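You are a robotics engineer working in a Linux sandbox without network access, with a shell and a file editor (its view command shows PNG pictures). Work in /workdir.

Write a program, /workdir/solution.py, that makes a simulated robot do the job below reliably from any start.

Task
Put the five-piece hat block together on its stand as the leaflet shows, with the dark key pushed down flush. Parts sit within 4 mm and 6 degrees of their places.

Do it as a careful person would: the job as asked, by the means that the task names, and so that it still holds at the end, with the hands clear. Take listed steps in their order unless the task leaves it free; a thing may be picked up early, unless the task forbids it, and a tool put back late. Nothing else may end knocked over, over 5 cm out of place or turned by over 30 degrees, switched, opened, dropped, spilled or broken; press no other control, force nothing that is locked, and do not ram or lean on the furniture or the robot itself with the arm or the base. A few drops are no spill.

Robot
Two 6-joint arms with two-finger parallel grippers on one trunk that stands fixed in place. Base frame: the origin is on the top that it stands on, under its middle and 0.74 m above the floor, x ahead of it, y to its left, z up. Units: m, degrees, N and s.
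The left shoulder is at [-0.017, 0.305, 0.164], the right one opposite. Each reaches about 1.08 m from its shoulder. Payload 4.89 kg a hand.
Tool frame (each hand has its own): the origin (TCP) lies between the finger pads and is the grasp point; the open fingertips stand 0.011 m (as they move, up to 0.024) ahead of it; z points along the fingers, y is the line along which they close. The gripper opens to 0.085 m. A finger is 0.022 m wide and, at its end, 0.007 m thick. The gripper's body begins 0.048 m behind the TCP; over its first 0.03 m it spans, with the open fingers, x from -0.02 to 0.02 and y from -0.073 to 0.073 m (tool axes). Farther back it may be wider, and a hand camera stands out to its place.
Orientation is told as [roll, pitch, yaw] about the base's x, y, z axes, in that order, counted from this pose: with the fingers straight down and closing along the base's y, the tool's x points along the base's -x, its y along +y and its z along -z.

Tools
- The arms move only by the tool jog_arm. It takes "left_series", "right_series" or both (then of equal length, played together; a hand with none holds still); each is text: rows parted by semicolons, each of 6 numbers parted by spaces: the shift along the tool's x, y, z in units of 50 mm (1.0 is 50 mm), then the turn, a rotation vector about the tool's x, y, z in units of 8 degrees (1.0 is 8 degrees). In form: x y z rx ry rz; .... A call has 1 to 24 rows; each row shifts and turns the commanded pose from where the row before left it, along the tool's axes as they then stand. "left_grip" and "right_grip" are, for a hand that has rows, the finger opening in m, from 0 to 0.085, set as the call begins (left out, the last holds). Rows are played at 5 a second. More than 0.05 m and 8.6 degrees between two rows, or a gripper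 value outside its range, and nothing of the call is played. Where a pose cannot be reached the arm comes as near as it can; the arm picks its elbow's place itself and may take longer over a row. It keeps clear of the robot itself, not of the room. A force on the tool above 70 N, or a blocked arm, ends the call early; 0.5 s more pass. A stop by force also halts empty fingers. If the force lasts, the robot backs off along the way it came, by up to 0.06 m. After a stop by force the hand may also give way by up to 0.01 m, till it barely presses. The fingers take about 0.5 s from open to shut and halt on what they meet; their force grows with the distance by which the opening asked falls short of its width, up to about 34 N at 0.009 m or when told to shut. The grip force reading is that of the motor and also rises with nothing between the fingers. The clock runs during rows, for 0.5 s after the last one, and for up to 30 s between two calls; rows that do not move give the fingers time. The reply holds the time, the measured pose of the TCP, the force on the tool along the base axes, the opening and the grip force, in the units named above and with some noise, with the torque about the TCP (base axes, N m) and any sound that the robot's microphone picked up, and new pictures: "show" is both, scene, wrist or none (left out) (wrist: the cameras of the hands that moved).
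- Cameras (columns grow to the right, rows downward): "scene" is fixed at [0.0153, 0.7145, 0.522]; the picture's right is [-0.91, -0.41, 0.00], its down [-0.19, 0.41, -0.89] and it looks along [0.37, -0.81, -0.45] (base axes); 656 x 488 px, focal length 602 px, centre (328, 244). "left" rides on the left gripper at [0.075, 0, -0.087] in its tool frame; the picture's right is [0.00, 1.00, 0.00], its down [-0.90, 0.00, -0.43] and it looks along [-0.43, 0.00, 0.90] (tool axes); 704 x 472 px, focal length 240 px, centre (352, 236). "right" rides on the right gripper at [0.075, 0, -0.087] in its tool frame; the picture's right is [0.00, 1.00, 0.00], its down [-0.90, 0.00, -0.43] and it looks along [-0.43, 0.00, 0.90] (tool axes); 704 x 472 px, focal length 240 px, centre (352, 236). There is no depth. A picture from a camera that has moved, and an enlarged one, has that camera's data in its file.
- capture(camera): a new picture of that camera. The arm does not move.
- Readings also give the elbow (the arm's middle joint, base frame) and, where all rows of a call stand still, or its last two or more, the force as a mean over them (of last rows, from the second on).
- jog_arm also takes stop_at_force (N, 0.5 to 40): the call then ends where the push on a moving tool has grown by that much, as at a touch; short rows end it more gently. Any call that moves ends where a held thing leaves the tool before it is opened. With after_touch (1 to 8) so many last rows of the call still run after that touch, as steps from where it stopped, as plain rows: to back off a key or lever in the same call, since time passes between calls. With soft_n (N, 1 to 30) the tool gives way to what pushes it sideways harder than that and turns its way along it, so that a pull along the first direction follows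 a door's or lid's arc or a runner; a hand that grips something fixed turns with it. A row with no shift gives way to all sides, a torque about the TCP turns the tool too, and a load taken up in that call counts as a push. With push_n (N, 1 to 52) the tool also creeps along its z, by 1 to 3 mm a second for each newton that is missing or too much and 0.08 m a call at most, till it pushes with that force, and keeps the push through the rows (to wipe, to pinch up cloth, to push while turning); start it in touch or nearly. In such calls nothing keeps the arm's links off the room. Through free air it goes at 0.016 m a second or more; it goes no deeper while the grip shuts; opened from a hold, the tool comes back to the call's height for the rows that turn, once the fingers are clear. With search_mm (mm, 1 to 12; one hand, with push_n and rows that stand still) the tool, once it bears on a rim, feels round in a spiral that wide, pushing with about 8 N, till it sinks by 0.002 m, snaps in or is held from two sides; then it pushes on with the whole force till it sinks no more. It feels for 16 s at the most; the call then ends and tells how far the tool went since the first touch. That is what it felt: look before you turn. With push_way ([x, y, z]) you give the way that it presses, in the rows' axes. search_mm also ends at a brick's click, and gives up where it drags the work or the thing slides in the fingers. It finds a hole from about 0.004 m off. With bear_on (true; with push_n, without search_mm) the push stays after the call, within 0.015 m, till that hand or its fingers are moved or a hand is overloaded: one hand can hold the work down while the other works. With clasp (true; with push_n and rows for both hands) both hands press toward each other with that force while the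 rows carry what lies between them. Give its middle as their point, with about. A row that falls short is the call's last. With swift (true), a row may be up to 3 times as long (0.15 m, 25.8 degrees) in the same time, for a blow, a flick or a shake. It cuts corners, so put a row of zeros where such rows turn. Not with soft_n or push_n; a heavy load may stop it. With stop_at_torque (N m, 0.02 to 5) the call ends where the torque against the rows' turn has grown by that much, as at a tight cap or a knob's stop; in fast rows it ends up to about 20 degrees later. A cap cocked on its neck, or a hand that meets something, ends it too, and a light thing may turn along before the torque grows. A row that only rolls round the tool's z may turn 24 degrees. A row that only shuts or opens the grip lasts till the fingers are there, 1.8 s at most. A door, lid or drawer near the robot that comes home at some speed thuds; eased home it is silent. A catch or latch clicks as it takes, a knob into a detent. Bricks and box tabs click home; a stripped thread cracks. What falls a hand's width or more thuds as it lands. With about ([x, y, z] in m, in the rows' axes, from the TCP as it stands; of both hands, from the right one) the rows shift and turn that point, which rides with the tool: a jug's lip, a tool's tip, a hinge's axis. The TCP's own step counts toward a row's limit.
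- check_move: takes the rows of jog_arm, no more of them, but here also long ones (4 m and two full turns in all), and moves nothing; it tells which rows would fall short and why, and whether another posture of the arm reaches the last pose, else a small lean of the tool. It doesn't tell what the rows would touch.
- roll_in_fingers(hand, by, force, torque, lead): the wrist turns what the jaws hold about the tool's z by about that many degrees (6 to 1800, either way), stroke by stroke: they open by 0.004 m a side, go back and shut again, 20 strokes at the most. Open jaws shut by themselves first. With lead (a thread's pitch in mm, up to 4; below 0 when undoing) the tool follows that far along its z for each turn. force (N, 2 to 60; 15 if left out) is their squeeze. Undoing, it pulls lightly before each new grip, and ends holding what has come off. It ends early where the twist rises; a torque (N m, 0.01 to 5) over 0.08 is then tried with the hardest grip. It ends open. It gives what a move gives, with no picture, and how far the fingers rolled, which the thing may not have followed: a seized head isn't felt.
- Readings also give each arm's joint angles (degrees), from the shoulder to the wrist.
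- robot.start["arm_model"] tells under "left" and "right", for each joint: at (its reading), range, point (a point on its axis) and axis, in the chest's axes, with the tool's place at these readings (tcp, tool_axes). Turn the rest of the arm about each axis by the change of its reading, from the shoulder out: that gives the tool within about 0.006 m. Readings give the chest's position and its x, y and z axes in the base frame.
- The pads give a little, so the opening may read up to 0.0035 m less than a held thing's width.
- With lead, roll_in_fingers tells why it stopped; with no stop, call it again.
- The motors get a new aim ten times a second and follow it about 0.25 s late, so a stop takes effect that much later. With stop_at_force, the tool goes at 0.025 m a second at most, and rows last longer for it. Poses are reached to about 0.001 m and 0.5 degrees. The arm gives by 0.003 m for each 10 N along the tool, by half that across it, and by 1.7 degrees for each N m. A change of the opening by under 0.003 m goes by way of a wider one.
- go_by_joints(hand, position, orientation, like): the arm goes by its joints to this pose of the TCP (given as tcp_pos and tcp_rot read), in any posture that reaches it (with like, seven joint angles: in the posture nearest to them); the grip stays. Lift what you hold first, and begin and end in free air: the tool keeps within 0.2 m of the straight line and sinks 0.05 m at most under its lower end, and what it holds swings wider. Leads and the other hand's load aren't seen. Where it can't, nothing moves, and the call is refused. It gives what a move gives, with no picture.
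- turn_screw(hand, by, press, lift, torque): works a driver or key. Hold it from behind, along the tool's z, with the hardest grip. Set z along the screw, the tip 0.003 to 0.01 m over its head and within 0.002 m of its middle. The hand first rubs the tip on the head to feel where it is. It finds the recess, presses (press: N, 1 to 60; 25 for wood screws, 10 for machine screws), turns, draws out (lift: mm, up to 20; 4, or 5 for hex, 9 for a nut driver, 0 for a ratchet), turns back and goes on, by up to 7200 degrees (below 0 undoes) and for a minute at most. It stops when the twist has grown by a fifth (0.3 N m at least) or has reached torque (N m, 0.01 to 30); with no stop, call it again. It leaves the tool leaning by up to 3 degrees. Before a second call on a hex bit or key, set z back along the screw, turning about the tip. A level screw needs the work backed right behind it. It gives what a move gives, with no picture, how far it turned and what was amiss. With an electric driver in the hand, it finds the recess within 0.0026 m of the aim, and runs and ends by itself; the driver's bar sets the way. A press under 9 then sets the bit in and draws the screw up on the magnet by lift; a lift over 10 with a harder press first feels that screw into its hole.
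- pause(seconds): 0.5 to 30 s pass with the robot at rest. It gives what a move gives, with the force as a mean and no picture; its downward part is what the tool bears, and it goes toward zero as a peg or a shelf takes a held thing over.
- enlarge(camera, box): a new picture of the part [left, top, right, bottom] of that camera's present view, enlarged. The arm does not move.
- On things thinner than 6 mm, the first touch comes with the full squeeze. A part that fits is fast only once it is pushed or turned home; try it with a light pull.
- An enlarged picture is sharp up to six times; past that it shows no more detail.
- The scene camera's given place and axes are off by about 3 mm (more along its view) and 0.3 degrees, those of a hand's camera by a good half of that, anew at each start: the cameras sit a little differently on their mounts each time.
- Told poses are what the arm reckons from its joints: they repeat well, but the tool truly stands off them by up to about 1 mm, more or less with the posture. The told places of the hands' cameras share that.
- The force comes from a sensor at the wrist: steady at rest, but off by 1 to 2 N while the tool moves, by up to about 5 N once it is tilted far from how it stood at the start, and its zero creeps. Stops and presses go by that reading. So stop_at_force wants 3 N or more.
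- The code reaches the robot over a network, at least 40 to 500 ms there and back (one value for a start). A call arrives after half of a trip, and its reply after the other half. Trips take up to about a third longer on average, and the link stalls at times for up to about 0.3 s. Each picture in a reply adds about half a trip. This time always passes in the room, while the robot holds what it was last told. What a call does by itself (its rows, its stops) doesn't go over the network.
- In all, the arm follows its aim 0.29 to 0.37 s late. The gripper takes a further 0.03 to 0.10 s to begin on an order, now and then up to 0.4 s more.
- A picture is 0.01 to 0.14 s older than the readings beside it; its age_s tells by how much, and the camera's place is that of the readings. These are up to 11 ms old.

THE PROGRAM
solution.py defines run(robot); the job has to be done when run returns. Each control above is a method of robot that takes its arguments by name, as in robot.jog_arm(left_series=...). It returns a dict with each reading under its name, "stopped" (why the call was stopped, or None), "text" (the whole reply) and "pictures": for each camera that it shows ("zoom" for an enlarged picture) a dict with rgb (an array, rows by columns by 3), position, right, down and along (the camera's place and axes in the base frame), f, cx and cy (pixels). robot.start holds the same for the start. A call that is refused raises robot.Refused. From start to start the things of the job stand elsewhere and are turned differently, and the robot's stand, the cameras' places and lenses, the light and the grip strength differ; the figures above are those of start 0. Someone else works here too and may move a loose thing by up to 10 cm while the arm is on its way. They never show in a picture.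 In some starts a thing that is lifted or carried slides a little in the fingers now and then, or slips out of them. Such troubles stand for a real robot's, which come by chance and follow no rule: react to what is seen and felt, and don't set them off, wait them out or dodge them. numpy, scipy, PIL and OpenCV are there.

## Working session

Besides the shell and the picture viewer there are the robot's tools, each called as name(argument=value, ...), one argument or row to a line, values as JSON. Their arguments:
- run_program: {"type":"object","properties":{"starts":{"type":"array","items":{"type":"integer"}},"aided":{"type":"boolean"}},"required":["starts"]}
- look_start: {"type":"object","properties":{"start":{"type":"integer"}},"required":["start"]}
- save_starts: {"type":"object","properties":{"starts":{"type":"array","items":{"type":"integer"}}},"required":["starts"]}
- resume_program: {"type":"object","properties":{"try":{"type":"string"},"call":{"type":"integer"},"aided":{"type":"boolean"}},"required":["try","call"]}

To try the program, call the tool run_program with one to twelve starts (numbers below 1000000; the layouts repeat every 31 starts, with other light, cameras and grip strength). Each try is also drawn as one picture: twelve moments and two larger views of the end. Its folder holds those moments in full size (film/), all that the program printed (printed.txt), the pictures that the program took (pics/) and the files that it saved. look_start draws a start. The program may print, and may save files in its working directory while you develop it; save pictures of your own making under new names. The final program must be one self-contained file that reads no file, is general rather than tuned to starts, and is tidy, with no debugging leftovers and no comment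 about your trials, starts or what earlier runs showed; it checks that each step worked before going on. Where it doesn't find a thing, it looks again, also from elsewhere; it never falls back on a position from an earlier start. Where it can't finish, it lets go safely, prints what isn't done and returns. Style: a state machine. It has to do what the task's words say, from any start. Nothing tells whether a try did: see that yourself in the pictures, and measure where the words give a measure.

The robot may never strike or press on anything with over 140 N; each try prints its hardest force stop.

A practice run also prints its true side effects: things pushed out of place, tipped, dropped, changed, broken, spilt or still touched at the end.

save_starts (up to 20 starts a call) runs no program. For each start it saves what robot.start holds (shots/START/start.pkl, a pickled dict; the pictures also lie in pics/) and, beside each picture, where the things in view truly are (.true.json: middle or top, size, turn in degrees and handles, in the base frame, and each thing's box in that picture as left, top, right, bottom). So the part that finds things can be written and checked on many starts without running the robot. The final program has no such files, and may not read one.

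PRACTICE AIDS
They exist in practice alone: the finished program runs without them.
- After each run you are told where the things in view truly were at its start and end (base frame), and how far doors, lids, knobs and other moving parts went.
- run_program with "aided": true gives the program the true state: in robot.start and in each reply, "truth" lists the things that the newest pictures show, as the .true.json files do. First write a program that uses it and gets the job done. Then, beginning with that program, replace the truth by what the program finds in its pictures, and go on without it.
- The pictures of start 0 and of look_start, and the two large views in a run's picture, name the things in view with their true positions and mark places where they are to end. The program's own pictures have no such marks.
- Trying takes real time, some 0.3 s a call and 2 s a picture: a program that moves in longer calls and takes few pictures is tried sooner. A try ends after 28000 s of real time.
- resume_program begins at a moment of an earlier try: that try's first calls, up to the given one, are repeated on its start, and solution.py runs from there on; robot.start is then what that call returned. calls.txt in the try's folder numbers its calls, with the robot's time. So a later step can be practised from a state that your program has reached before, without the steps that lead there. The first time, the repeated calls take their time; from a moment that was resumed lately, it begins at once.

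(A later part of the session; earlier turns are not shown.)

View /workdir/runs/035_start179/film.png

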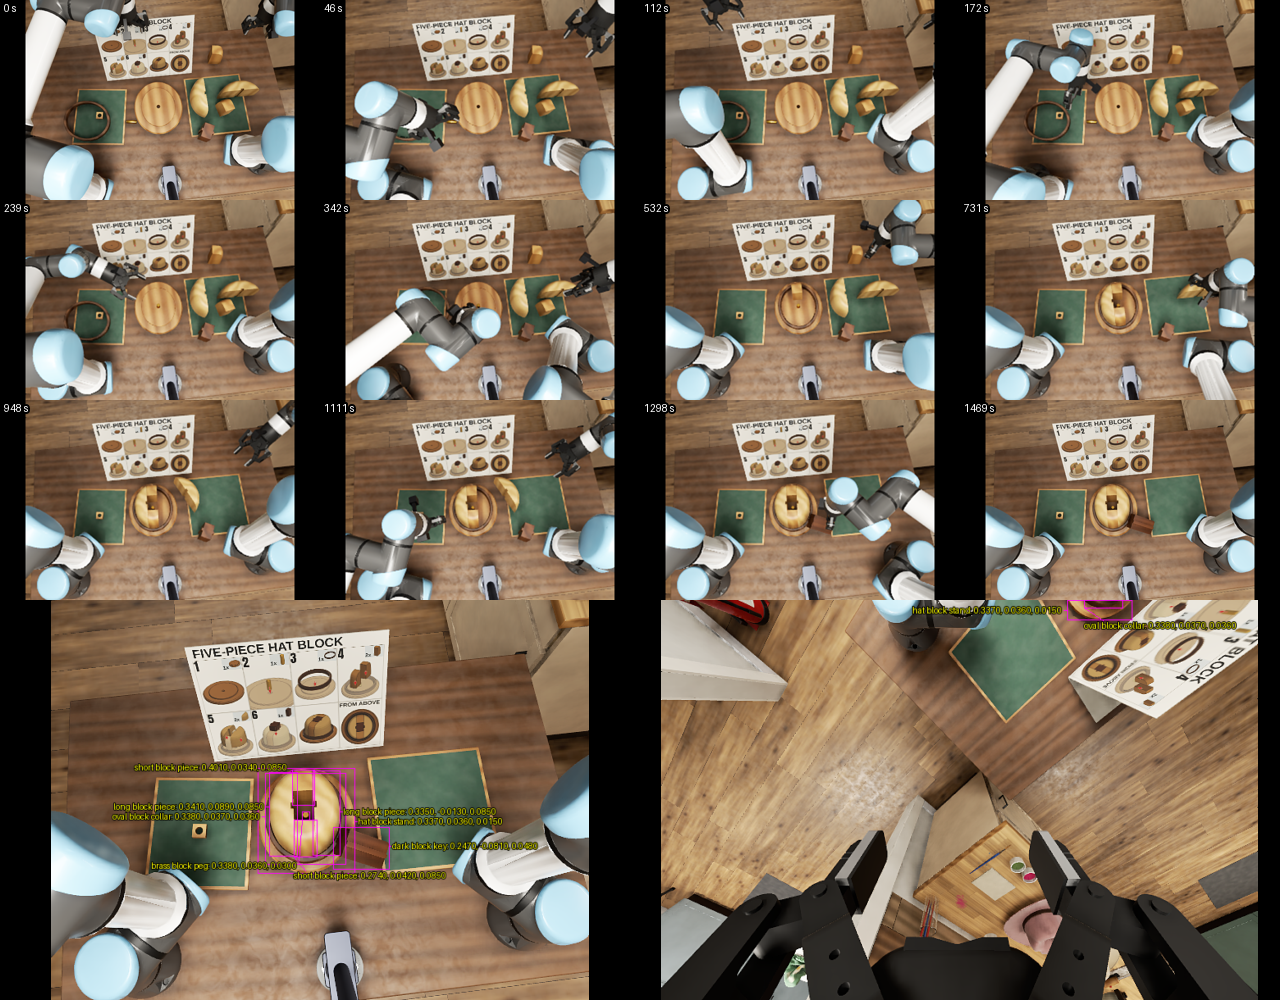

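```bash
cd /workdir && wc -l src/*.py && cat src/h_job.py
```

```text
    93 src/a_head.py
   224 src/b_shapes.py
   148 src/c_arm.py
    62 src/d_view.py
   290 src/e_find.py
   343 src/f_cell.py
   402 src/g_plan.py
   593 src/h_job.py
  2155 total


# ---------------------------------------------------------------------------------------------
# The job
# ---------------------------------------------------------------------------------------------

CONFIRMED = 0.3         # the share of a thing's edges that a picture must show where they should be
SURE = 0.42
MOST_SETBACKS, MOST_TRANSFERS, MOST_IMPASSES = 20, 40, 4


class Job:
    """The state machine. Each state is a method that returns the next state, or None at the end."""

    def __init__(self, robot):
        self.robot, self.cell = robot, Cell(robot)
        self.parts = [Part(shape) for shape in (PEG, COLLAR, SHORT, SHORT, LONG, LONG, KEY)]
        peg, collar, *pieces, key = self.parts
        self.leaflet, self.stand = Part(LEAFLET), Part(STAND)
        boards = [Part(shape) for shape in BOARDS]
        # The order in which they are looked for: what is plain to see first, as it explains edges away.
        self.cell.things = [self.leaflet, self.stand, *pieces[2:], *boards, collar, *pieces[:2], key, peg]
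        self.transfer = None
        self.reviewed = False       # whether the table was looked over since a hand last touched anything
        self.calibrated = False
        self.setbacks = self.transfers = self.impasses = 0

    def run(self):
        state = self.find
        while state:
            try:
                state = state()
            except (Setback, self.robot.Refused) as why:
                print(f"Setback: {why}")
                self.setbacks += 1
                state = None if state == self.finish else self.recover if self.setbacks < MOST_SETBACKS else self.finish
        left = [part.shape.name for part in self.parts if part.seat is None]
        print(f"Not done, still to be put in place: {', '.join(left)}." if left else "The hat block is together.")

    # -- Looking ------------------------------------------------------------------------------

    @property
    def known(self):
        return self.cell.besides(None)

    @property
    def seated(self):
        return [part for part in self.parts if part.seat is not None]

    @property
    def due(self):
        """The loose parts of the leaflet's next step."""
        loose = [part for part in self.parts if part.seat is None]
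        return [part for part in loose if part.shape is loose[0].shape]

    def look(self, arms, spots, distance, earlier, keep_base=False, around=None):
        """A new view of the spots by whichever arm gets the best one, as a list of one or none."""
        offers = [(*self.cell.viewpoint(arm, spots, distance, earlier, keep_base), arm) for arm in arms]
        route, _, arm = max(offers, key=lambda offer: offer[1])
        if route is None:
            return []
        arm.travel(route)
        arm.rest(1)
        return [self.cell.picture(arm, around)]

    def look_closely(self, arm, part, count):
        views, corners = [], apply(part.pose, part.shape.skin)
        around = np.vstack([corners + 0.012 * way for way in (*np.eye(3), *-np.eye(3))])
        spots = corners[::len(corners) // 12 + 1]
        for _ in range(count):
            views += self.look([arm], spots, 0.14 + 1.2 * part.shape.radius, views, around=around)
        return views

    def measure(self, freedom, views, **options):
        """Fit things to the views. What is on the stand goes along with it, unless it is fitted by itself."""
        riders = [part for part in self.seated if part not in freedom] if self.stand in freedom else []
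        quality = fit(freedom, views, self.known, riders=riders, **options)
        for part in self.seated:
            part.seat = inverse(self.stand.pose) @ part.pose
        return quality

    def lose(self, thing):
        print(f"The {thing.shape.name} is not where it was.")
        thing.lose()
        for part in self.seated if thing is self.stand else ():
            part.pose = None

    def unseen(self, views):
        """The things that should show in the views and do not."""
        missing, stand = [], None
        for thing in self.known:
            trial = Part(thing.shape, thing.pose if thing.seat is None else stand.pose @ thing.seat)
            reaches = WIDE_REACHES if thing is self.stand else CLOSE_REACHES
            share, length = fit({trial: (KNOWN,)}, views, self.cell.besides(thing), reaches)[trial]
            stand = trial if thing is self.stand else stand
            covered = thing.shape is PEG and thing.seat is not None
            if length > 4 * thing.shape.radius and share < CONFIRMED and not covered:
                missing.append(thing)
        return missing

    def looks_changed(self, arm):
        """Whether a glance from where the arm is calls for a review of the table."""
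        return not self.reviewed and bool(self.unseen([self.cell.picture(arm)]))

    def review(self):
        """Look over the things again from above, and give up the places of those that have gone."""
        views, spots = [], np.array([thing.centre for thing in self.known if thing in (self.stand, *self.parts)])
        self.cell.ceiling = 0.14
        for arm in self.cell.arms:
            arm.rise(self.cell.ceiling + 0.05)
        for _ in range(4 if len(spots) else 0):
            views += self.look(self.cell.arms, spots, 0.3, views, keep_base=True)
        for thing in self.unseen(views):
            if thing.pose is not None:
                self.lose(thing)
        self.reviewed = True
        return self.find

    def find(self):
        """Look from more and more sides until every thing that has no known place is found."""
        cell, views = self.cell, []
        table = np.mgrid[0:0.66:0.05, -0.5:0.51:0.05, 0.04:0.05].reshape(3, -1).T
        table = table[from_shoulders(table) > 0.12]
        for attempt in range(5):
            missing = [thing for thing in cell.things if thing.pose is None and thing.seat is None]
            if not missing or (attempt > 1 and all(thing.shape in BOARDS for thing in missing)):
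                break
            cell.ceiling = 0.28 if self.leaflet.pose is None else 0.14
            for arm in cell.arms:
                arm.rise(cell.ceiling + 0.05)
            spots = table
            if attempt < 2 and all(thing.last_seen is not None for thing in missing):
                places = [thing.last_seen.centre[:2] for thing in missing]
                spots = table[cdist(table[:, :2], places).min(1) < 0.2 + 0.1 * attempt]
            keep_base = attempt < 3 and any(thing.shape.height > 0.1 for thing in missing)
            for _ in range(4 if views or spots is not table else 9):
                views += self.look(cell.arms, spots, 0.42 if spots is table and not attempt else 0.33, views, keep_base)
            for thing in missing:
                region = spots.min(0) - 0.05, spots.max(0) + 0.05
                pose, merit = Search(views, self.known).best(thing.shape, *region, self.guesses(thing))
                if thing in self.parts and 0.1 < merit < SURE:
                    pose, merit = self.follow_hint(Part(thing.shape, pose), keep_base)
                thing.pose = pose if merit > CONFIRMED + 0.03 else None
                if thing is self.stand and thing.pose is not None and self.seated:
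                    self.reseat(views)
        missing = [thing.shape.name for thing in (self.leaflet, self.stand, *self.parts) if thing.pose is None]
        if missing:
            raise Setback(f"not found: {', '.join(missing)}")
        if not self.calibrated:
            self.calibrate(views)
        cell.ceiling = 0.0
        for part in self.due:
            if self.in_place(part, leeway=2.5):     # it may have fallen into its seat
                return self.take_as_seated(part)
        return self.choose

    def reseat(self, views):
        """The stand has been found again: what is on it has gone along with it."""
        stand = self.stand
        stand.pose = min((stand.pose @ twin for twin in STAND.twins), key=lambda new: gap(new, stand.last_seen.pose)[1])
        for part in self.seated:
            part.pose = stand.pose @ part.seat
        self.measure({stand: (FLAT,)}, views)

    def calibrate(self, views):
        """Learn how each hand's camera sits on its mount, from where the views of all things agree best."""
        self.measure({thing: (FLAT if thing.shape in FLAT_ON_TABLE else FREE,) for thing in self.known}, views)
        for arm in self.cell.arms:
            errors = [view.error for view in views if view.hand == arm.hand]
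            if errors:
                arm.mount = nudged(np.eye(4), np.mean(errors, 0), np.zeros(3))
        self.calibrated = True

    def guesses(self, thing):
        """Poses worth a close look for a thing that went missing: where it just was, and its seats."""
        if thing.last_seen is None:
            return []
        seats = self.seats_for(thing)[:2] if thing in self.parts and self.stand.pose is not None else []
        return [thing.last_seen.pose, *(goal for goal, _ in seats)]

    def follow_hint(self, hint, keep_base):
        """Search again, in enlarged pictures, where a part may be."""
        views, reach = [], hint.shape.radius + 0.03
        around = hint.centre + reach * sphere_directions(20)
        for _ in range(3):
            views += self.look(self.cell.arms, hint.centre[None], 0.25, views, keep_base, around)
        if not views:
            return None, 0
        return Search(views, self.known).best(hint.shape, hint.centre - reach, hint.centre + reach, [hint.pose])

    # -- One part after the other -------------------------------------------------------------

    def seats_for(self, part):
        """The free seats for the part, as (pose, pose on the stand)."""
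        if part.shape is PEG:
            seats = [shift(z=HOLE_FLOOR) @ turn("z", heading) for heading in range(0, 360, 30)]
        elif part.shape in (COLLAR, KEY):
            seats = [shift(z=RIM if part.shape is COLLAR else PLATEAU)]
        else:
            taken = [other.seat for other in self.seated if other.shape is part.shape and other is not part]
            sides = [side for side in (np.eye(4), HALF_TURN) if all(gap(side, seat)[1] > 90 for seat in taken)]
            seats = [shift(z=PLATEAU) @ side for side in sides]
        return [(self.stand.pose @ seat, seat) for seat in seats]

    def misfit(self, part):
        """How far the part is from the nearest of its seats, in mm and degrees."""
        poses = [part.pose @ twin for twin in part.shape.twins]
        gaps = [gap(pose, goal, part.shape.centre) for pose in poses for goal, _ in self.seats_for(part)]
        distance, angle = min(gaps, key=lambda both: both[0] + both[1] * MM)
        return distance / MM, min(map(tilt_of, poses)) if part.shape is PEG else angle

    def in_place(self, part, leeway=1.0):
        distance, angle = self.misfit(part)
        return distance < 3 * leeway and angle < 4.5 * leeway

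    def take_as_seated(self, part):
        part.seat = inverse(self.stand.pose) @ part.pose
        return self.check

    def arms_for(self, part):
        return self.cell.arms if part.centre[1] > 0.03 else self.cell.arms[::-1]

    def plan(self, planner, part, *details):
        """A move by the nearer arm, else by the other one, while the idle arm waits in a berth."""
        cell = self.cell
        for posture, arm in itertools.product((OWN_SIDE, TURNED_BACK), self.arms_for(part)):
            idle = cell.other(arm)
            berth = cell.berth(idle, posture)
            with arm.supposed_at(cell.berth(arm)), idle.supposed_at(berth):
                move = planner(cell, arm, part, *details)
            if move:
                move.berth = berth
                return move
        return None

    def advance(self, part, depth=2):
        """The part's next move: to its seat, else to a spot from which it gets there in fewer steps."""
        def leads_on(steps):
            def useful(option):
                with supposing({part: option.goal}):
                    return self.advance(part, steps) is not None
            return useful

        if lies_flat(part):
            return self.plan(plan_tipping, part)
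        move = self.plan(plan_transfer, part, self.seats_for(part))
        if move is None and depth > 0:
            move = self.plan(plan_transfer, part, free_spots(self.cell, part, np.eye(4)), leads_on(0))
        if move is None and depth > 1 and tilt_of(part.pose) > 45:
            spots = free_spots(self.cell, part, levelled(part.pose[:3, :3]))
            move = self.plan(plan_transfer, part, spots, leads_on(part.shape is not PEG))
        return move

    def dislodge(self, part):
        """A shove for a part that cannot be taken where it is, or None."""
        return self.plan(plan_shove, part)

    def make_room(self, part, next_move):
        """A move that takes away something that keeps the part from its next move, or None."""
        later = [other for other in self.parts[self.parts.index(part):] if other.shape is not part.shape]
        others = [other for other in self.parts if other is not part and (other.seat is None or other in later)]
        in_the_way = sorted(others, key=lambda other: -np.linalg.norm(other.centre - part.centre))

        def gets_on(poses):
            with supposing(dict.fromkeys(in_the_way) | poses):
                return next_move(part) is not None

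        if not gets_on({}):
            return None
        for other in list(in_the_way):
            if gets_on({other: other.pose}):
                in_the_way.remove(other)
        for other in in_the_way[::-1]:
            if lies_flat(other):
                return self.plan(plan_tipping, other)
            for attitude in (np.eye(4), levelled(other.pose[:3, :3]))[:1 + (tilt_of(other.pose) > 45)]:
                spots = free_spots(self.cell, other, attitude)
                move = self.plan(plan_transfer, other, spots, lambda option: gets_on({option.part: option.goal}))
                if move:
                    return move
        return None

    def choose(self):
        """Plan the next transfer for the leaflet's next part, and look closely at what is to be taken."""
        due = self.due
        if not due or self.transfers >= MOST_TRANSFERS:
            return self.finish
        ways = (lambda part: self.advance(part, 0), self.advance, lambda part: self.make_room(part, self.advance),
                self.dislodge, lambda part: self.make_room(part, self.dislodge))
        self.transfer = first_of(way(part) for way in ways for part in due)
        if self.transfer:
            return self.prepare
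        print(f"There is no way to take the {due[0].shape.name}.")
        self.impasses += 1
        return self.look_again if self.impasses < MOST_IMPASSES else self.finish

    def look_again(self):
        """Measure the next parts and their neighbours from close by, and give every grip another chance."""
        self.forget_misses()
        centres = [part.centre for part in self.due]
        for part in self.parts:
            if part.seat is None and cdist([part.centre], centres).min() < 0.16:
                arm, idle = self.arms_for(part)
                self.cell.park(idle)
                if not self.inspect(arm, part):
                    self.lose(part)
                    break
        return self.find

    def forget_misses(self):
        for arm in self.cell.arms:
            arm.misses.clear()

    def prepare(self):
        """Measure the part from close by, and plan its move again."""
        cell, move = self.cell, self.transfer
        arm, part = move.arm, move.part
        self.transfers += 1
        cell.park(cell.other(arm), move.berth)
        if not self.inspect(arm, part):
            self.lose(part)
            return self.find
        if self.looks_changed(arm):
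            return self.review
        if not isinstance(move, Transfer):
            self.transfer = lies_flat(part) and plan_tipping(cell, arm, part) or plan_shove(cell, arm, part)
        elif move.seat is None:
            self.transfer = plan_transfer(cell, arm, part, [(move.goal, None)])
        elif self.in_place(part):
            return self.take_as_seated(part)
        else:
            self.transfer = plan_transfer(cell, arm, part, self.seats_for(part))
        if isinstance(move, Transfer):
            arm.misses.append((self.transfer or move).pick)     # till it has proved good
        if self.transfer:
            return self.approach
        cell.park(arm)
        return self.choose

    def inspect(self, arm, part):
        """Measure a loose part from close by. False if it is no longer in its place."""
        views = self.look_closely(arm, part, 2 if tilt_of(part.pose) < 20 else 3)
        if not views:
            return True
        by_stand = self.stand.distance(apply(part.pose, part.shape.skin)) < 0.01
        share, _ = self.measure({part: (FREE,)} | ({self.stand: (STILL,)} if by_stand else {}), views)[part]
        upright = min((part.pose @ twin for twin in part.shape.twins), key=tilt_of)
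        ground = ground_under(self.cell, apply(upright, part.shape.corners))
        if ground is not None and tilt_of(upright) < 3 and abs(upright[2, 3] - ground) < 0.0045:
            part.pose = shift(*upright[:2, 3], ground) @ turn("z", heading_of(upright))
            self.measure({part: (FLAT,)}, views)
        return share > CONFIRMED + 0.03

    def approach(self):
        """Go to the part and see that it is still there."""
        cell, move = self.cell, self.transfer
        arm, part = move.arm, move.part
        arm.rest(3, grip=move.opening)
        cell.go(arm, move.hover)
        arm.rest(1)
        before = Part(part.shape, part.pose)
        view = cell.picture(arm, apply(part.pose, part.shape.corners))
        share, _ = self.measure({part: (KNOWN,)}, [view], reaches=CLOSE_REACHES)[part]
        if share < CONFIRMED or not part.like(before, 0.006, 8):
            self.lose(part)
            return self.find
        self.reviewed = False
        return {Transfer: self.take, Tipping: self.tip_up, Shove: self.shove}[type(move)]

    def back_out(self, why):
        """Take the empty hand back the way it came. Returns the setback to raise."""
        move = self.transfer
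        move.arm.rest(3, grip=move.opening)
        move.arm.line(move.hover, step=0.012)
        return Setback(why)

    def shove(self):
        """Slide the part along with the fingers, and look for it anew."""
        shove = self.transfer
        arm, part = shove.arm, shove.part
        if arm.line(shove.tool(-0.012), step=0.006, stop_at_force=6):
            raise self.back_out(f"the fingers did not get to the {part.shape.name}")
        arm.line(shove.tool(shove.distance), step=0.004, stop_at_force=12)
        travel = max(0, (arm.pose - shove.touch)[:3, 3] @ shove.way)
        arm.play(shove.rise(max(travel - 0.02, -0.012)))
        part.pose = pose_of(shove.way * travel) @ part.pose
        part.lose()
        return self.review

    def tip_up(self):
        """Roll a long piece onto its foot, and look for it anew."""
        tipping = self.transfer
        arm, part = tipping.arm, tipping.part
        stopped = arm.line(tipping.tool(0, -0.008), step=0.006, stop_at_force=6)
        if stopped or not arm.line(tipping.tool(0, 0.006), step=0.002, stop_at_force=4):
            raise self.back_out("the fingers did not find the long piece's side")
        arm.play(tipping.stroke(touch=(arm.pose - tipping.tool(0))[:3, 3] @ part.pose[:3, 1] * -tipping.sense))
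        arm.line(arm.pose @ shift(z=-0.02), step=0.002)
        arm.line(arm.pose @ shift(z=-0.07))
        part.pose = tipping.upright
        part.lose()
        return self.find

    def take(self):
        """Grip the part and lift it."""
        transfer = self.transfer
        arm, part = transfer.arm, transfer.part
        pick = transfer.pick
        stopped = arm.line(pick, step=0.006, stop_at_force=6)
        if stopped and gap(arm.pose, pick)[0] > 0.005:
            raise self.back_out(f"the fingers did not get to the {part.shape.name}")
        arm.settle(arm.pose @ shift(z=-0.002) if stopped else pick)
        arm.rest(1, grip=transfer.thickness + 0.004)
        arm.rest(3, grip=0)
        if not -0.005 < arm.width - transfer.thickness < 0.004:
            raise self.back_out(f"the fingers did not get hold of the {part.shape.name}")
        part.pose, part.seat = part.pose @ transfer.twin, None
        transfer.origin = part.pose
        arm.load, arm.grasp = part, inverse(arm.pose) @ pick @ transfer.grasp
        if arm.line(pose_of(transfer.lifted[:3, 3], arm.pose[:3, :3]), step=0.012):
            raise Setback(f"the {part.shape.name} did not come up")
        return self.carry

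    def holds(self):
        return self.transfer.arm.width > self.transfer.thickness - 0.007

    def must_hold(self):
        if not self.holds():
            raise Setback(f"the {self.transfer.part.shape.name} slipped out")

    def carry(self):
        """Bring the part above its goal, or above another one if it now sits wrongly for that."""
        cell, transfer = self.cell, self.transfer
        arm, part = transfer.arm, transfer.part
        self.must_hold()
        goals = [(transfer.goal, transfer.seat), *(self.seats_for(part) if transfer.seat is not None else ())]
        for transfer.goal, transfer.seat in goals + free_spots(cell, part, levelled(part.pose[:3, :3])):
            if can_put(cell, transfer, arm.grasp):
                cell.go(arm, transfer.entry(arm.grasp)[0])
                return self.put
        raise Setback(f"there is no place for the {part.shape.name}")

    def aim(self):
        """See, in one picture, how the part sits in the fingers and where its goal is."""
        transfer = self.transfer
        arm, part = transfer.arm, transfer.part
        arm.rest(1)
        self.must_hold()
        around = apply(part.pose, part.shape.corners)
        if transfer.seat is not None:
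            around = np.vstack([around, apply(self.stand.pose, STAND.corners)])
        view = self.cell.picture(arm, around)
        part.pose = slid_pose(part, arm.pose, view, self.known)
        freedom = {part: (IN_FINGERS, hanging(arm.pose))} | ({} if transfer.seat is None else {self.stand: (STILL,)})
        quality = self.measure(freedom, [view], reaches=(6, 5, *CLOSE_REACHES, 0.5))
        arm.grasp = inverse(arm.pose) @ part.pose
        for thing, (share, length) in quality.items():
            if share < CONFIRMED and length > thing.shape.radius:
                raise Setback(f"the {thing.shape.name} is not seen where it should be")
        if transfer.seat is not None:
            transfer.goal = self.stand.pose @ transfer.seat

    def put(self):
        """Aim the part and lower it by touch, till it is felt to be in its place."""
        transfer = self.transfer
        arm, part = transfer.arm, transfer.part
        for _ in range(3):
            self.aim()
            if not can_put(self.cell, transfer, arm.grasp):
                return self.carry
            if arm.line(transfer.entry(arm.grasp)[1], step=0.006, stop_at_force=6):
                raise Setback(f"the {part.shape.name} met something above its place")
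            self.aim()
            if self.lower():
                self.must_hold()
                return self.release
            arm.line(shift(z=transfer.entry(arm.grasp)[1][2, 3] - arm.pose[2, 3]) @ arm.pose, step=0.008)
        raise Setback(f"the {part.shape.name} would not go in")

    def lower(self):
        """Take the part the last of the way. True if it went down far enough."""
        transfer = self.transfer
        arm, part = transfer.arm, transfer.part

        def height():
            return part.pose[2, 3] - transfer.goal[2, 3]

        for pose in transfer.entry(arm.grasp)[1:]:
            if arm.line(pose, step=0.004, stop_at_force=8):
                return False
            arm.settle(pose)
        end = -0.008 if transfer.seat is None else LET_GO_ABOVE.get(part.shape, -0.008)
        arm.line(shift(z=end - height()) @ arm.pose, step=0.002, stop_at_force=6, soft_n=4)
        if transfer.seat is None:
            return True
        if part.shape is PEG and height() > 0.005:
            arm.rest(5, push_n=12, search_mm=5, push_way=(-arm.pose[2, :3]).tolist())
        return height() < DEEP_ENOUGH.get(part.shape, 0.004)

    def let_go(self, arm):
        """Open the fingers a little and draw the hand back."""
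        arm.rest(3, grip=arm.width + 0.012)
        arm.load = arm.grasp = None
        away = self.cell.backed_off(arm, arm.pose, -arm.pose[:3, 2], (0.07, 0.1, 0.14))
        arm.line(arm.pose @ shift(z=-0.07) if away is None else away, step=0.015)

    def release(self):
        transfer = self.transfer
        arm, part = transfer.arm, transfer.part
        self.let_go(arm)
        if not transfer.given_up:
            self.forget_misses()
        if transfer.seat is not None and part.shape is KEY:
            return self.press
        part.pose = shift(z=transfer.goal[2, 3] - part.pose[2, 3]) @ part.pose
        if transfer.seat is None:
            return self.review if transfer.given_up else self.choose
        return self.take_as_seated(part)

    def press(self):
        """Push the key down with the shut fingers, and feel whether it is flush."""
        arm, key, goal = self.transfer.arm, self.transfer.part, self.transfer.goal
        arm.rest(3, grip=0)
        flush = goal[2, 3] + KEY.height + fingertip(0)
        down = pose_of((*goal[:2, 3], flush)) @ turn("z", heading_of(arm.pose) + 180) @ FINGERS_DOWN
        above = shift(z=key.pose[2, 3] - goal[2, 3] + 0.012) @ down
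        arm.line(above)
        arm.line(shift(z=-0.004) @ down, step=0.004, stop_at_force=8)
        for force in (25, 45):
            arm.rest(10, push_n=force)
            proud = arm.pose[2, 3] - flush
            if proud < 0.0015:
                break
        arm.line(shift(z=0.015) @ above)
        key.pose = shift(z=max(proud, 0)) @ goal
        return self.take_as_seated(key)

    def check(self):
        """Measure what is on the stand. A part that is out of place counts as loose again."""
        arm = self.transfer.arm if self.transfer else self.cell.arms[0]
        arm.rest(3, grip=WIDE_OPEN)
        views = self.look_closely(arm, self.stand, 2)
        self.measure({self.stand: (STILL,)}, views)
        freedom = {self.stand: (FLAT,)} | {part: (SEATED,) for part in self.seated}
        quality = self.measure(freedom, views, reaches=(*CLOSE_REACHES, 0.5))
        gone = [thing for thing, (share, length) in quality.items()
                if share < CONFIRMED and length > 3 * thing.shape.radius]
        for part in self.seated if self.stand not in gone else ():
            if part in gone:
                self.lose(part)
            elif not self.in_place(part):
                print(f"The {part.shape.name} is not quite in its place.")
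                part.seat = None
        if self.stand in gone:
            self.lose(self.stand)
        if gone:
            raise Setback("the hat block does not look as it should")
        return self.review if self.looks_changed(arm) else self.choose

    def recover(self):
        """Back off. A part that is still held goes to a free spot; then the table is looked over."""
        transfer = self.transfer
        if transfer is None:
            return self.review
        arm, part = transfer.arm, transfer.part
        arm.rest(2)
        if arm.load and self.holds():
            lifted = self.cell.backed_off(arm, arm.pose, UP, (0.02, 0.045, 0.08, 0.13), slack=0.02)
            arm.line(shift(z=0.1) @ arm.pose if lifted is None else lifted, step=0.012)
            transfer.goal, transfer.seat, transfer.given_up = transfer.origin, None, True
            return self.carry
        if arm.load:
            arm.load = arm.grasp = None
            self.lose(part)
            self.forget_misses()
            self.let_go(arm)
        elif not self.cell.is_free(arm, arm.joints):
            self.let_go(arm)
        arm.rest(3, grip=WIDE_OPEN)
        return self.review

    def finish(self):
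        """Put down what is still held and take the hands away."""
        for arm in self.cell.arms:
            if arm.load:
                arm.line(shift(z=-arm.load.lowest - 0.005) @ arm.pose, step=0.004, stop_at_force=6)
                self.let_go(arm)
            self.cell.park(arm)
        return None


def run(robot):
    Job(robot).run()
```

```bash
cd /workdir && cat src/f_cell.py
```

```text
# ---------------------------------------------------------------------------------------------
# Moving
# ---------------------------------------------------------------------------------------------

# The joint angles of an arm that waits, folded up high.
OWN_SIDE, TURNED_BACK = (-45, 0, 30, 30, 90, 0), (80, -15, 50, 35, 90, 0)


class Setback(Exception):
    """A step did not work. The state machine goes on from what it then sees."""


class Arm:
    """One arm's latest readings, what it holds, and its calls to the robot."""

    def __init__(self, robot, hand):
        self.robot, self.hand, self.model = robot, hand, Kinematics(hand)
        self.focal = robot.start["pictures"][hand]["f"]
        self.mount = np.eye(4)  # how its camera sits off the told place
        self.load = None        # the part in the fingers
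        self.grasp = None       # its pose in the tool frame
        self.misses = []        # the poses at which it has tried in vain to take a part
        self.detours = []       # the routes round things that have been found for it
        self.read(robot.start)

    def read(self, reply):
        self.pose = pose_of(reply[f"{self.hand}_tcp_pos"]) @ turn("xyz", *reply[f"{self.hand}_tcp_rot"]) @ FINGERS_DOWN
        self.joints = np.delete(np.array(reply[f"{self.hand}_joint angles"], float), 2)
        self.width = float(np.clip(reply[f"{self.hand}_width"], 0, WIDE_OPEN))
        self.force = np.array(reply[f"{self.hand}_contact_force"], float)
        if self.load:
            self.load.pose = self.pose @ self.grasp

    def misses_near(self, pose):
        return sum(np.less(gap(pose, miss), (0.015, 15)).all() for miss in self.misses)

    def balls(self, bulky=False):
        links = [part[0] for part in self.model.body(self.joints, bulky)]
        return np.vstack([*links, carried_balls(self.pose, hand_balls(self.width))[0]])

    @contextmanager
    def supposed_at(self, joints):
        """For the time being, think of the arm as being at these joint angles."""
        real = self.joints, self.pose
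        self.joints, self.pose = joints, self.model.tool(joints)[0]
        try:
            yield
        finally:
            self.joints, self.pose = real

    def rows_to(self, poses):
        steps = [inverse(a) @ b for a, b in zip([self.pose, *poses], poses)]
        rows = [twist_between(np.eye(4), step) / np.repeat([0.05, np.radians(8)], 3) for step in steps]
        return "; ".join(" ".join(f"{value:.5f}" for value in row) for row in rows)

    def play(self, poses, grip=None, **options):
        """Go through the poses, one a row. Returns why the robot stopped early, if it did."""
        if grip is not None:
            options[f"{self.hand}_grip"] = float(np.clip(grip, 0, WIDE_OPEN))
        for first in range(0, len(poses), 24):
            reply = self.robot.jog_arm(**{f"{self.hand}_series": self.rows_to(poses[first:first + 24])}, **options)
            self.read(reply)
            if reply["stopped"]:
                return reply["stopped"]
            distance, angle = gap(self.pose, poses[first:first + 24][-1])
            if "push_n" not in options and (distance > 0.012 or angle > 3):
                return "the arm fell short"
        return None

    def line(self, goal, step=0.02, **options):
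        distance, angle = gap(self.pose, goal)
        return self.play(straight(self.pose, goal, int(max(distance / step, angle / 4)) + 1), **options)

    def rise(self, height):
        """Lift the hand straight up till all of it is above the height."""
        lift = height - lowest_of(carried_balls(self.pose, hand_balls(self.width)))
        if lift > 0.005:
            self.line(shift(z=lift) @ self.pose, step=0.035)

    def rest(self, rows=2, **options):
        return self.play([self.pose] * rows, **options)

    def settle(self, goal):
        """Take out the last fraction of a millimetre."""
        for _ in range(3):
            distance, angle = gap(self.pose, goal)
            if distance < 0.25 * MM and angle < 0.15:
                return
            if self.line(goal, step=0.005):
                raise Setback(f"the {self.hand} arm could not get to its pose")

    def travel(self, route):
        """Follow a list of joint waypoints, easing in and out of each leg."""
        pace = 0.6 if self.load else 1.0
        for start, end in zip(route, route[1:]):
            poses = self.model.tool(np.linspace(start, end, 25))
            distance, angle = np.max([gap(a, b) for a, b in zip(poses, poses[1:])], 0) * 24
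            rows = int(max(distance / 0.038, angle / 6, np.abs(end - start).max() / 8) / pace) + 3
            speed = np.minimum(np.minimum(np.arange(1, rows + 1), np.arange(rows, 0, -1)), 3)
            stopped = self.play(list(self.model.tool(start + np.outer(np.cumsum(speed) / speed.sum(), end - start))))
            if stopped:
                raise Setback(f"the {self.hand} arm was stopped on its way: {stopped}")


class Cell:
    """Both arms and the things on the table: plans motions that keep clear, and takes pictures."""

    def __init__(self, robot):
        self.robot = robot
        self.arms = [Arm(robot, hand) for hand in HANDS]
        self.things = []
        self.ceiling = 0.28     # the height below which unknown things may stand
        self.random = np.random.default_rng(0)

    def other(self, arm):
        return self.arms[self.arms[0] is arm]

    def besides(self, part):
        """The things whose places are known, but for the part."""
        return [thing for thing in self.things if thing is not part and thing.pose is not None]

    def is_free(self, arm, joints, slack=0.015, width=None, holding=None, touching=(), resting_on=None):
        """Whether the arm keeps clear of everything at these rows of joint angles.

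        slack: the distance kept by hand and load; holding: (part, grasp) in place of the present
        load; touching: parts that the hand may touch; resting_on: things that the load may touch,
        in which case it may touch the table too and keeps no distance from the rest.
        """
        joints = np.atleast_2d(joints)
        if not arm.model.allows(joints).all():
            return False
        part, grasp = holding or (arm.load, arm.grasp)
        tools = arm.model.tool(joints)
        _, upper, outer = arm.model.body(joints)
        bulk = np.concatenate(arm.model.body(joints, bulky=True), 1)
        hand = carried_balls(tools, hand_balls(arm.width if width is None else width))
        load = carried_balls(tools @ grasp, np.pad(part.shape.skin, ((0, 0), (0, 1)))) if part else hand[:, :0]
        links, ends, skin = bulk.reshape(-1, 4), hand.reshape(-1, 4), load.reshape(-1, 4)
        if resting_on is None:
            ends = np.vstack([ends, skin])
        if lowest_of(ends) < self.ceiling + slack or lowest_of(outer) < self.ceiling + 0.025:
            return False
        for thing in self.besides(part):
            if thing not in touching and thing.distance(ends[:, :3], ends[:, 3], slack) < slack:
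                return False
            if resting_on is not None and thing not in resting_on and thing.distance(skin[:, :3], within=0) < -0.002:
                return False
            nearest = thing.distance(links[:, :3], links[:, 3], 0.006)
            if nearest < 0.006 and nearest < self.shoulder_gap(arm, thing):
                return False

        other = self.other(arm).balls(bulky=True)
        fixed, spare = np.vstack([MAST, other]), np.clip(slack - 0.004, 0.003, 0.011)
        if ball_gap(np.concatenate([upper, outer], 1).reshape(-1, 4), MAST) < spare or ball_gap(links, other) < spare:
            return False
        if ball_gap(ends, fixed) < spare + 0.005 or (part and ball_gap(skin, fixed) < 0):
            return False
        front = np.concatenate([hand, load], 1)
        return all(ball_gap(front[k], bulk[k, :TRUNK_BALLS]) > spare
                   and ball_gap(outer[k, -8:], np.vstack([bulk[k, :TRUNK_BALLS - 3], upper[k]])) > 0.012
                   and ball_gap(front[k], np.vstack([upper[k], outer[k, :9]])) > 0.012
                   for k in range(0, len(joints), 2))

    @staticmethod
    def shoulder_gap(arm, thing):
        """How near the shoulder is to a thing now; it may always stay that near."""
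        root, upper, _ = arm.model.body(arm.joints, bulky=True)
        balls = np.vstack([root[0], upper[0, :2]])
        return thing.distance(balls[:, :3], balls[:, 3], 0.01) - 0.3 * MM

    def line_is_free(self, arm, start, end, **how):
        distance, angle = gap(start, end)
        joints = arm.model.joints([start, *straight(start, end, int(max(distance / 0.01, angle / 3)) + 1)])
        return np.abs(np.diff(joints, axis=0)).max() < 15 and self.is_free(arm, joints, **how)

    def leg_is_free(self, arm, start, end, **how):
        if not np.isfinite([start, end]).all():
            return False
        steps = int(max(gap(*arm.model.tool([start, end]))[0] / 0.012, np.abs(end - start).max() / 3)) + 2
        rows = np.linspace(start, end, steps)[1:]       # wherever the arm is, it may leave
        return self.is_free(arm, rows[::-5], **how) and self.is_free(arm, rows, **how)

    def backed_off(self, arm, pose, way, distances, **how):
        """The nearest of some poses along a line at which the arm is in free air, or None."""
        for distance in distances:
            if self.is_free(arm, arm.model.joints(pose_of(way * distance) @ pose), **how):
                return pose_of(way * distance) @ pose
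        return None

    def route(self, arm, goal, start=None, **how):
        """Joint waypoints that lead to the goal without touching anything, or None."""
        start = arm.joints if start is None else start
        ends = arm.model.tool([start, goal])
        if not self.is_free(arm, goal, **how) or self.base_turn(arm, start[0], goal[0]) != goal[0]:
            return None
        lowest = 0 if arm.load or "holding" in how else 0.2
        ways = [[start, goal]] if ends[:, 2, 3].min() >= lowest else []
        for height in max(lowest, ends[:, 2, 3].max()) + np.array([0, 0.03, 0.06, 0.1, 0.16, 0.25]):
            raised = arm.model.joints([shift(z=height - end[2, 3]) @ end for end in ends])
            ways.append([start, *raised, goal])
        for way in arm.detours[::-1]:
            if np.abs([way[0] - start, way[-1] - goal]).max() < 20:
                ways.append([start, *way[1:-1], goal])
        for way in ways:
            way = [start] + [b for a, b in zip(way, way[1:]) if not np.abs(b - a).max() < 0.05]
            if all(self.leg_is_free(arm, a, b, **how) for a, b in zip(way, way[1:])):
                return way
        return self.detour(arm, start, goal, **how) if self.is_free(arm, start, **how) else None

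    def detour(self, arm, start, goal, **how):
        """A route found by growing a tree of free legs from either end till the two meet, or None."""
        trees = [[start]], [[goal]]
        for k in range(80):
            own, opposite = trees[k % 2], trees[1 - k % 2]
            target = start + (goal - start) * self.random.random()
            target += self.random.normal((0, -8, -10, -10, 0, 0), (12, 20, 25, 25, 15, 20))
            branch = min(own, key=lambda branch: np.linalg.norm(branch[-1] - target))
            leg = target - branch[-1]
            tip = branch[-1] + leg * min(1, self.random.uniform(10, 60) / np.abs(leg).max())
            if self.leg_is_free(arm, branch[-1], tip, **how):
                own.append([*branch, tip])
                meeting = min(opposite, key=lambda branch: np.linalg.norm(branch[-1] - tip))
                if self.leg_is_free(arm, tip, meeting[-1], **how):
                    arm.detours.append(self.shortened(arm, (own[-1] + meeting[::-1])[::-1 if k % 2 else 1], **how))
                    return arm.detours[-1]
        return None

    def shortened(self, arm, way, **how):
        """The route without the waypoints that it can do without."""
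        for k in range(len(way) - 1, 1, -1):
            if self.leg_is_free(arm, way[0], way[k], **how):
                return [way[0], *self.shortened(arm, way[k:], **how)]
        return way if len(way) < 3 else [way[0], *self.shortened(arm, way[1:], **how)]

    def go(self, arm, pose):
        """Travel to a pose in free air, with less room to spare only where it has to be."""
        for slack in (0.015, 0.008, 0.003):
            route = self.route(arm, arm.model.joints(pose)[0], slack=slack)
            if route:
                return arm.travel(route)
        raise Setback(f"the {arm.hand} arm has no free way")

    def base_turn(self, arm, start, goal):
        """The angle nearest to the goal to which the first joint can turn before the shoulder meets something."""
        turning = np.linspace([start, 0, 0, 0, 0, 0], [goal, 0, 0, 0, 0, 0], int(abs(goal - start)) + 2)
        shoulder = arm.model.body(turning, bulky=True)[1][:, :1]
        for thing in self.besides(arm.load):
            if thing.distance(shoulder[:, 0, :3], shoulder[:, 0, 3]) < 0.006:
                least = min(0.006, self.shoulder_gap(arm, thing))
                free = [thing.distance(ball[:, :3], ball[:, 3]) > least for ball in shoulder[:len(turning)]]
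                turning = turning[:max(1, [*free, False].index(False))]
        return turning[-1, 0]

    def berth(self, arm, posture=OWN_SIDE):
        """The waiting posture, with the first joint turned as far toward it as there is room."""
        base = arm.joints[0]
        beyond = 3 * np.sign(posture[0] - base)
        turned = self.base_turn(arm, base, posture[0] + beyond) - beyond
        return np.array([np.clip(turned, *sorted((base, posture[0]))), *posture[1:]], float)

    def work_free(self, arm):
        """Ease an arm that is too close to something for any route to the nearest free posture."""
        if not self.is_free(arm, arm.joints, slack=0.002):
            nearby = arm.joints + self.random.normal(size=(400, 6)) * np.linspace(0.5, 8, 400)[:, None]
            goal = next((joints for joints in nearby if self.is_free(arm, joints, slack=0.008)), None)
            if goal is not None:
                arm.line(arm.model.tool(goal)[0], step=0.005, stop_at_force=6)

    def park(self, arm, berth=None):
        """Take the arm to a berth; the other arm makes way if it has to."""
        berth = self.berth(arm) if berth is None else berth
        self.work_free(arm)
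        for mover, goal in ((arm, berth), (self.other(arm), self.berth(self.other(arm))), (arm, berth)):
            if np.abs(arm.joints - berth).max() < 2:
                return
            route = self.route(mover, goal, slack=0.008) or self.route(mover, goal, slack=0.002)
            if route:
                mover.travel(route)

    def robot_balls(self, without_camera_of=None):
        return np.vstack([MAST, *(arm.balls()[:-2 if arm is without_camera_of else None] for arm in self.arms)])

    def picture(self, arm, around=None):
        """A view from the arm's camera: the whole picture, or an enlargement round some points."""
        balls = self.robot_balls(arm)
        if around is None:
            return View(self.robot.capture(camera=arm.hand)["pictures"][arm.hand], balls, arm.hand, arm.mount)
        local = apply(inverse(arm.pose @ CAMERA), around)
        pixels = (HAND_PICTURE / 2 + arm.focal * local[:, :2] / local[:, 2:].clip(0.02)).clip(0, HAND_PICTURE)
        half = np.array([4 / 3, 1]) * max(45, (np.ptp(pixels, axis=0) / 2 * (3 / 4, 1)).max() + 8)
        half = np.minimum(half, HAND_PICTURE / 2)
        middle = ((pixels.min(0) + pixels.max(0)) / 2).clip(half, HAND_PICTURE - half)
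        box = [int(value) for value in (*(middle - half), *(middle + half))]
        return View(self.robot.enlarge(camera=arm.hand, box=box)["pictures"]["zoom"], balls, arm.hand, arm.mount)

    def viewpoint(self, arm, spots, distance, earlier, keep_base=False):
        """A route to where the arm's camera sees the spots well and from a new side, and its merit."""
        count = 6000 if keep_base else 1200
        dip, bearing, roll = np.radians(self.random.uniform((35, 0, 0), (90, 360, 360), (count, 3))).T
        forward = -np.stack([np.cos(dip) * np.cos(bearing), np.cos(dip) * np.sin(bearing), np.sin(dip)], 1)
        right = unit(np.cross(forward, np.stack([np.cos(roll), np.sin(roll), 0 * roll], 1)))
        cameras = np.tile(np.eye(4), (count, 1, 1))
        aims = spots[self.random.integers(len(spots), size=count)]
        eyes = aims - forward * distance * self.random.uniform(0.9, 1.4, (count, 1))
        cameras[:, :3] = np.stack([right, np.cross(forward, right), forward, eyes], 2)
        joints = arm.model.joints(cameras @ turn("x", -16) @ inverse(CAMERA))
        joints = joints[arm.model.allows(joints)]
        if keep_base:
            joints = joints[(np.abs(joints[:, 0] - arm.joints[0]) < 8) & (np.abs(joints[:, 1]) < 42)]
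            joints[:, 0] = arm.joints[0]
        tools = arm.model.tool(joints)
        joints = joints[tools[:, 2, 2] < -0.55]
        cameras = arm.model.tool(joints) @ CAMERA

        offsets = spots - cameras[:, None, :3, 3]
        local, rays = offsets @ cameras[:, :3, :3], unit(offsets)
        across, down, depth = np.moveaxis(local, -1, 0)
        merit = np.minimum(1, distance / np.linalg.norm(offsets, axis=2)) ** 2 * (-rays[..., 2] / 0.8).clip(0, 1)
        merit *= (np.abs(across) < 1.2 * depth) & (down > -0.85 * depth) & (down < 0.08 * depth)    # above the fingers
        for view in earlier:
            apart = np.degrees(np.arccos(dot(rays, unit(spots - view.eye)).clip(-1, 1)))
            worth = view.shows(spots) * np.minimum(1, distance / np.linalg.norm(spots - view.eye, axis=1)) ** 2
            merit *= 1 - worth * (1 - 0.65 * np.minimum(1, apart / 45))
        effort = 1 + np.abs(joints - arm.joints) @ (2, 1, 1, 1, 1, 0.7) / 900
        ranked = []
        for k in np.argsort(-merit.sum(1) / effort)[:250]:
            if len(ranked) < 25 and self.is_free(arm, joints[k], slack=0.03):
                eye = cameras[k, :3, 3]
                balls = np.vstack([MAST, self.other(arm).balls(), *(part[0] for part in arm.model.body(joints[k])[:2])])
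                along = (rays[k] @ (balls[:, :3] - eye).T).clip(0, np.linalg.norm(offsets[k], axis=1)[:, None])
                nearest = eye + along[..., None] * rays[k][:, None]
                hidden = (np.linalg.norm(nearest - balls[:, :3], axis=2) < balls[:, 3]).any(1)
                for thing in self.besides(None):
                    if thing.distance(spots) > 0:
                        hidden |= thing.hides(spots, eye)
                ranked.append((-merit[k, ~hidden].sum() / effort[k], k))
        for worth, k in sorted(ranked):
            route = self.route(arm, joints[k]) if worth < 0 else None
            if route:
                return route, -worth
        return None, 0
```

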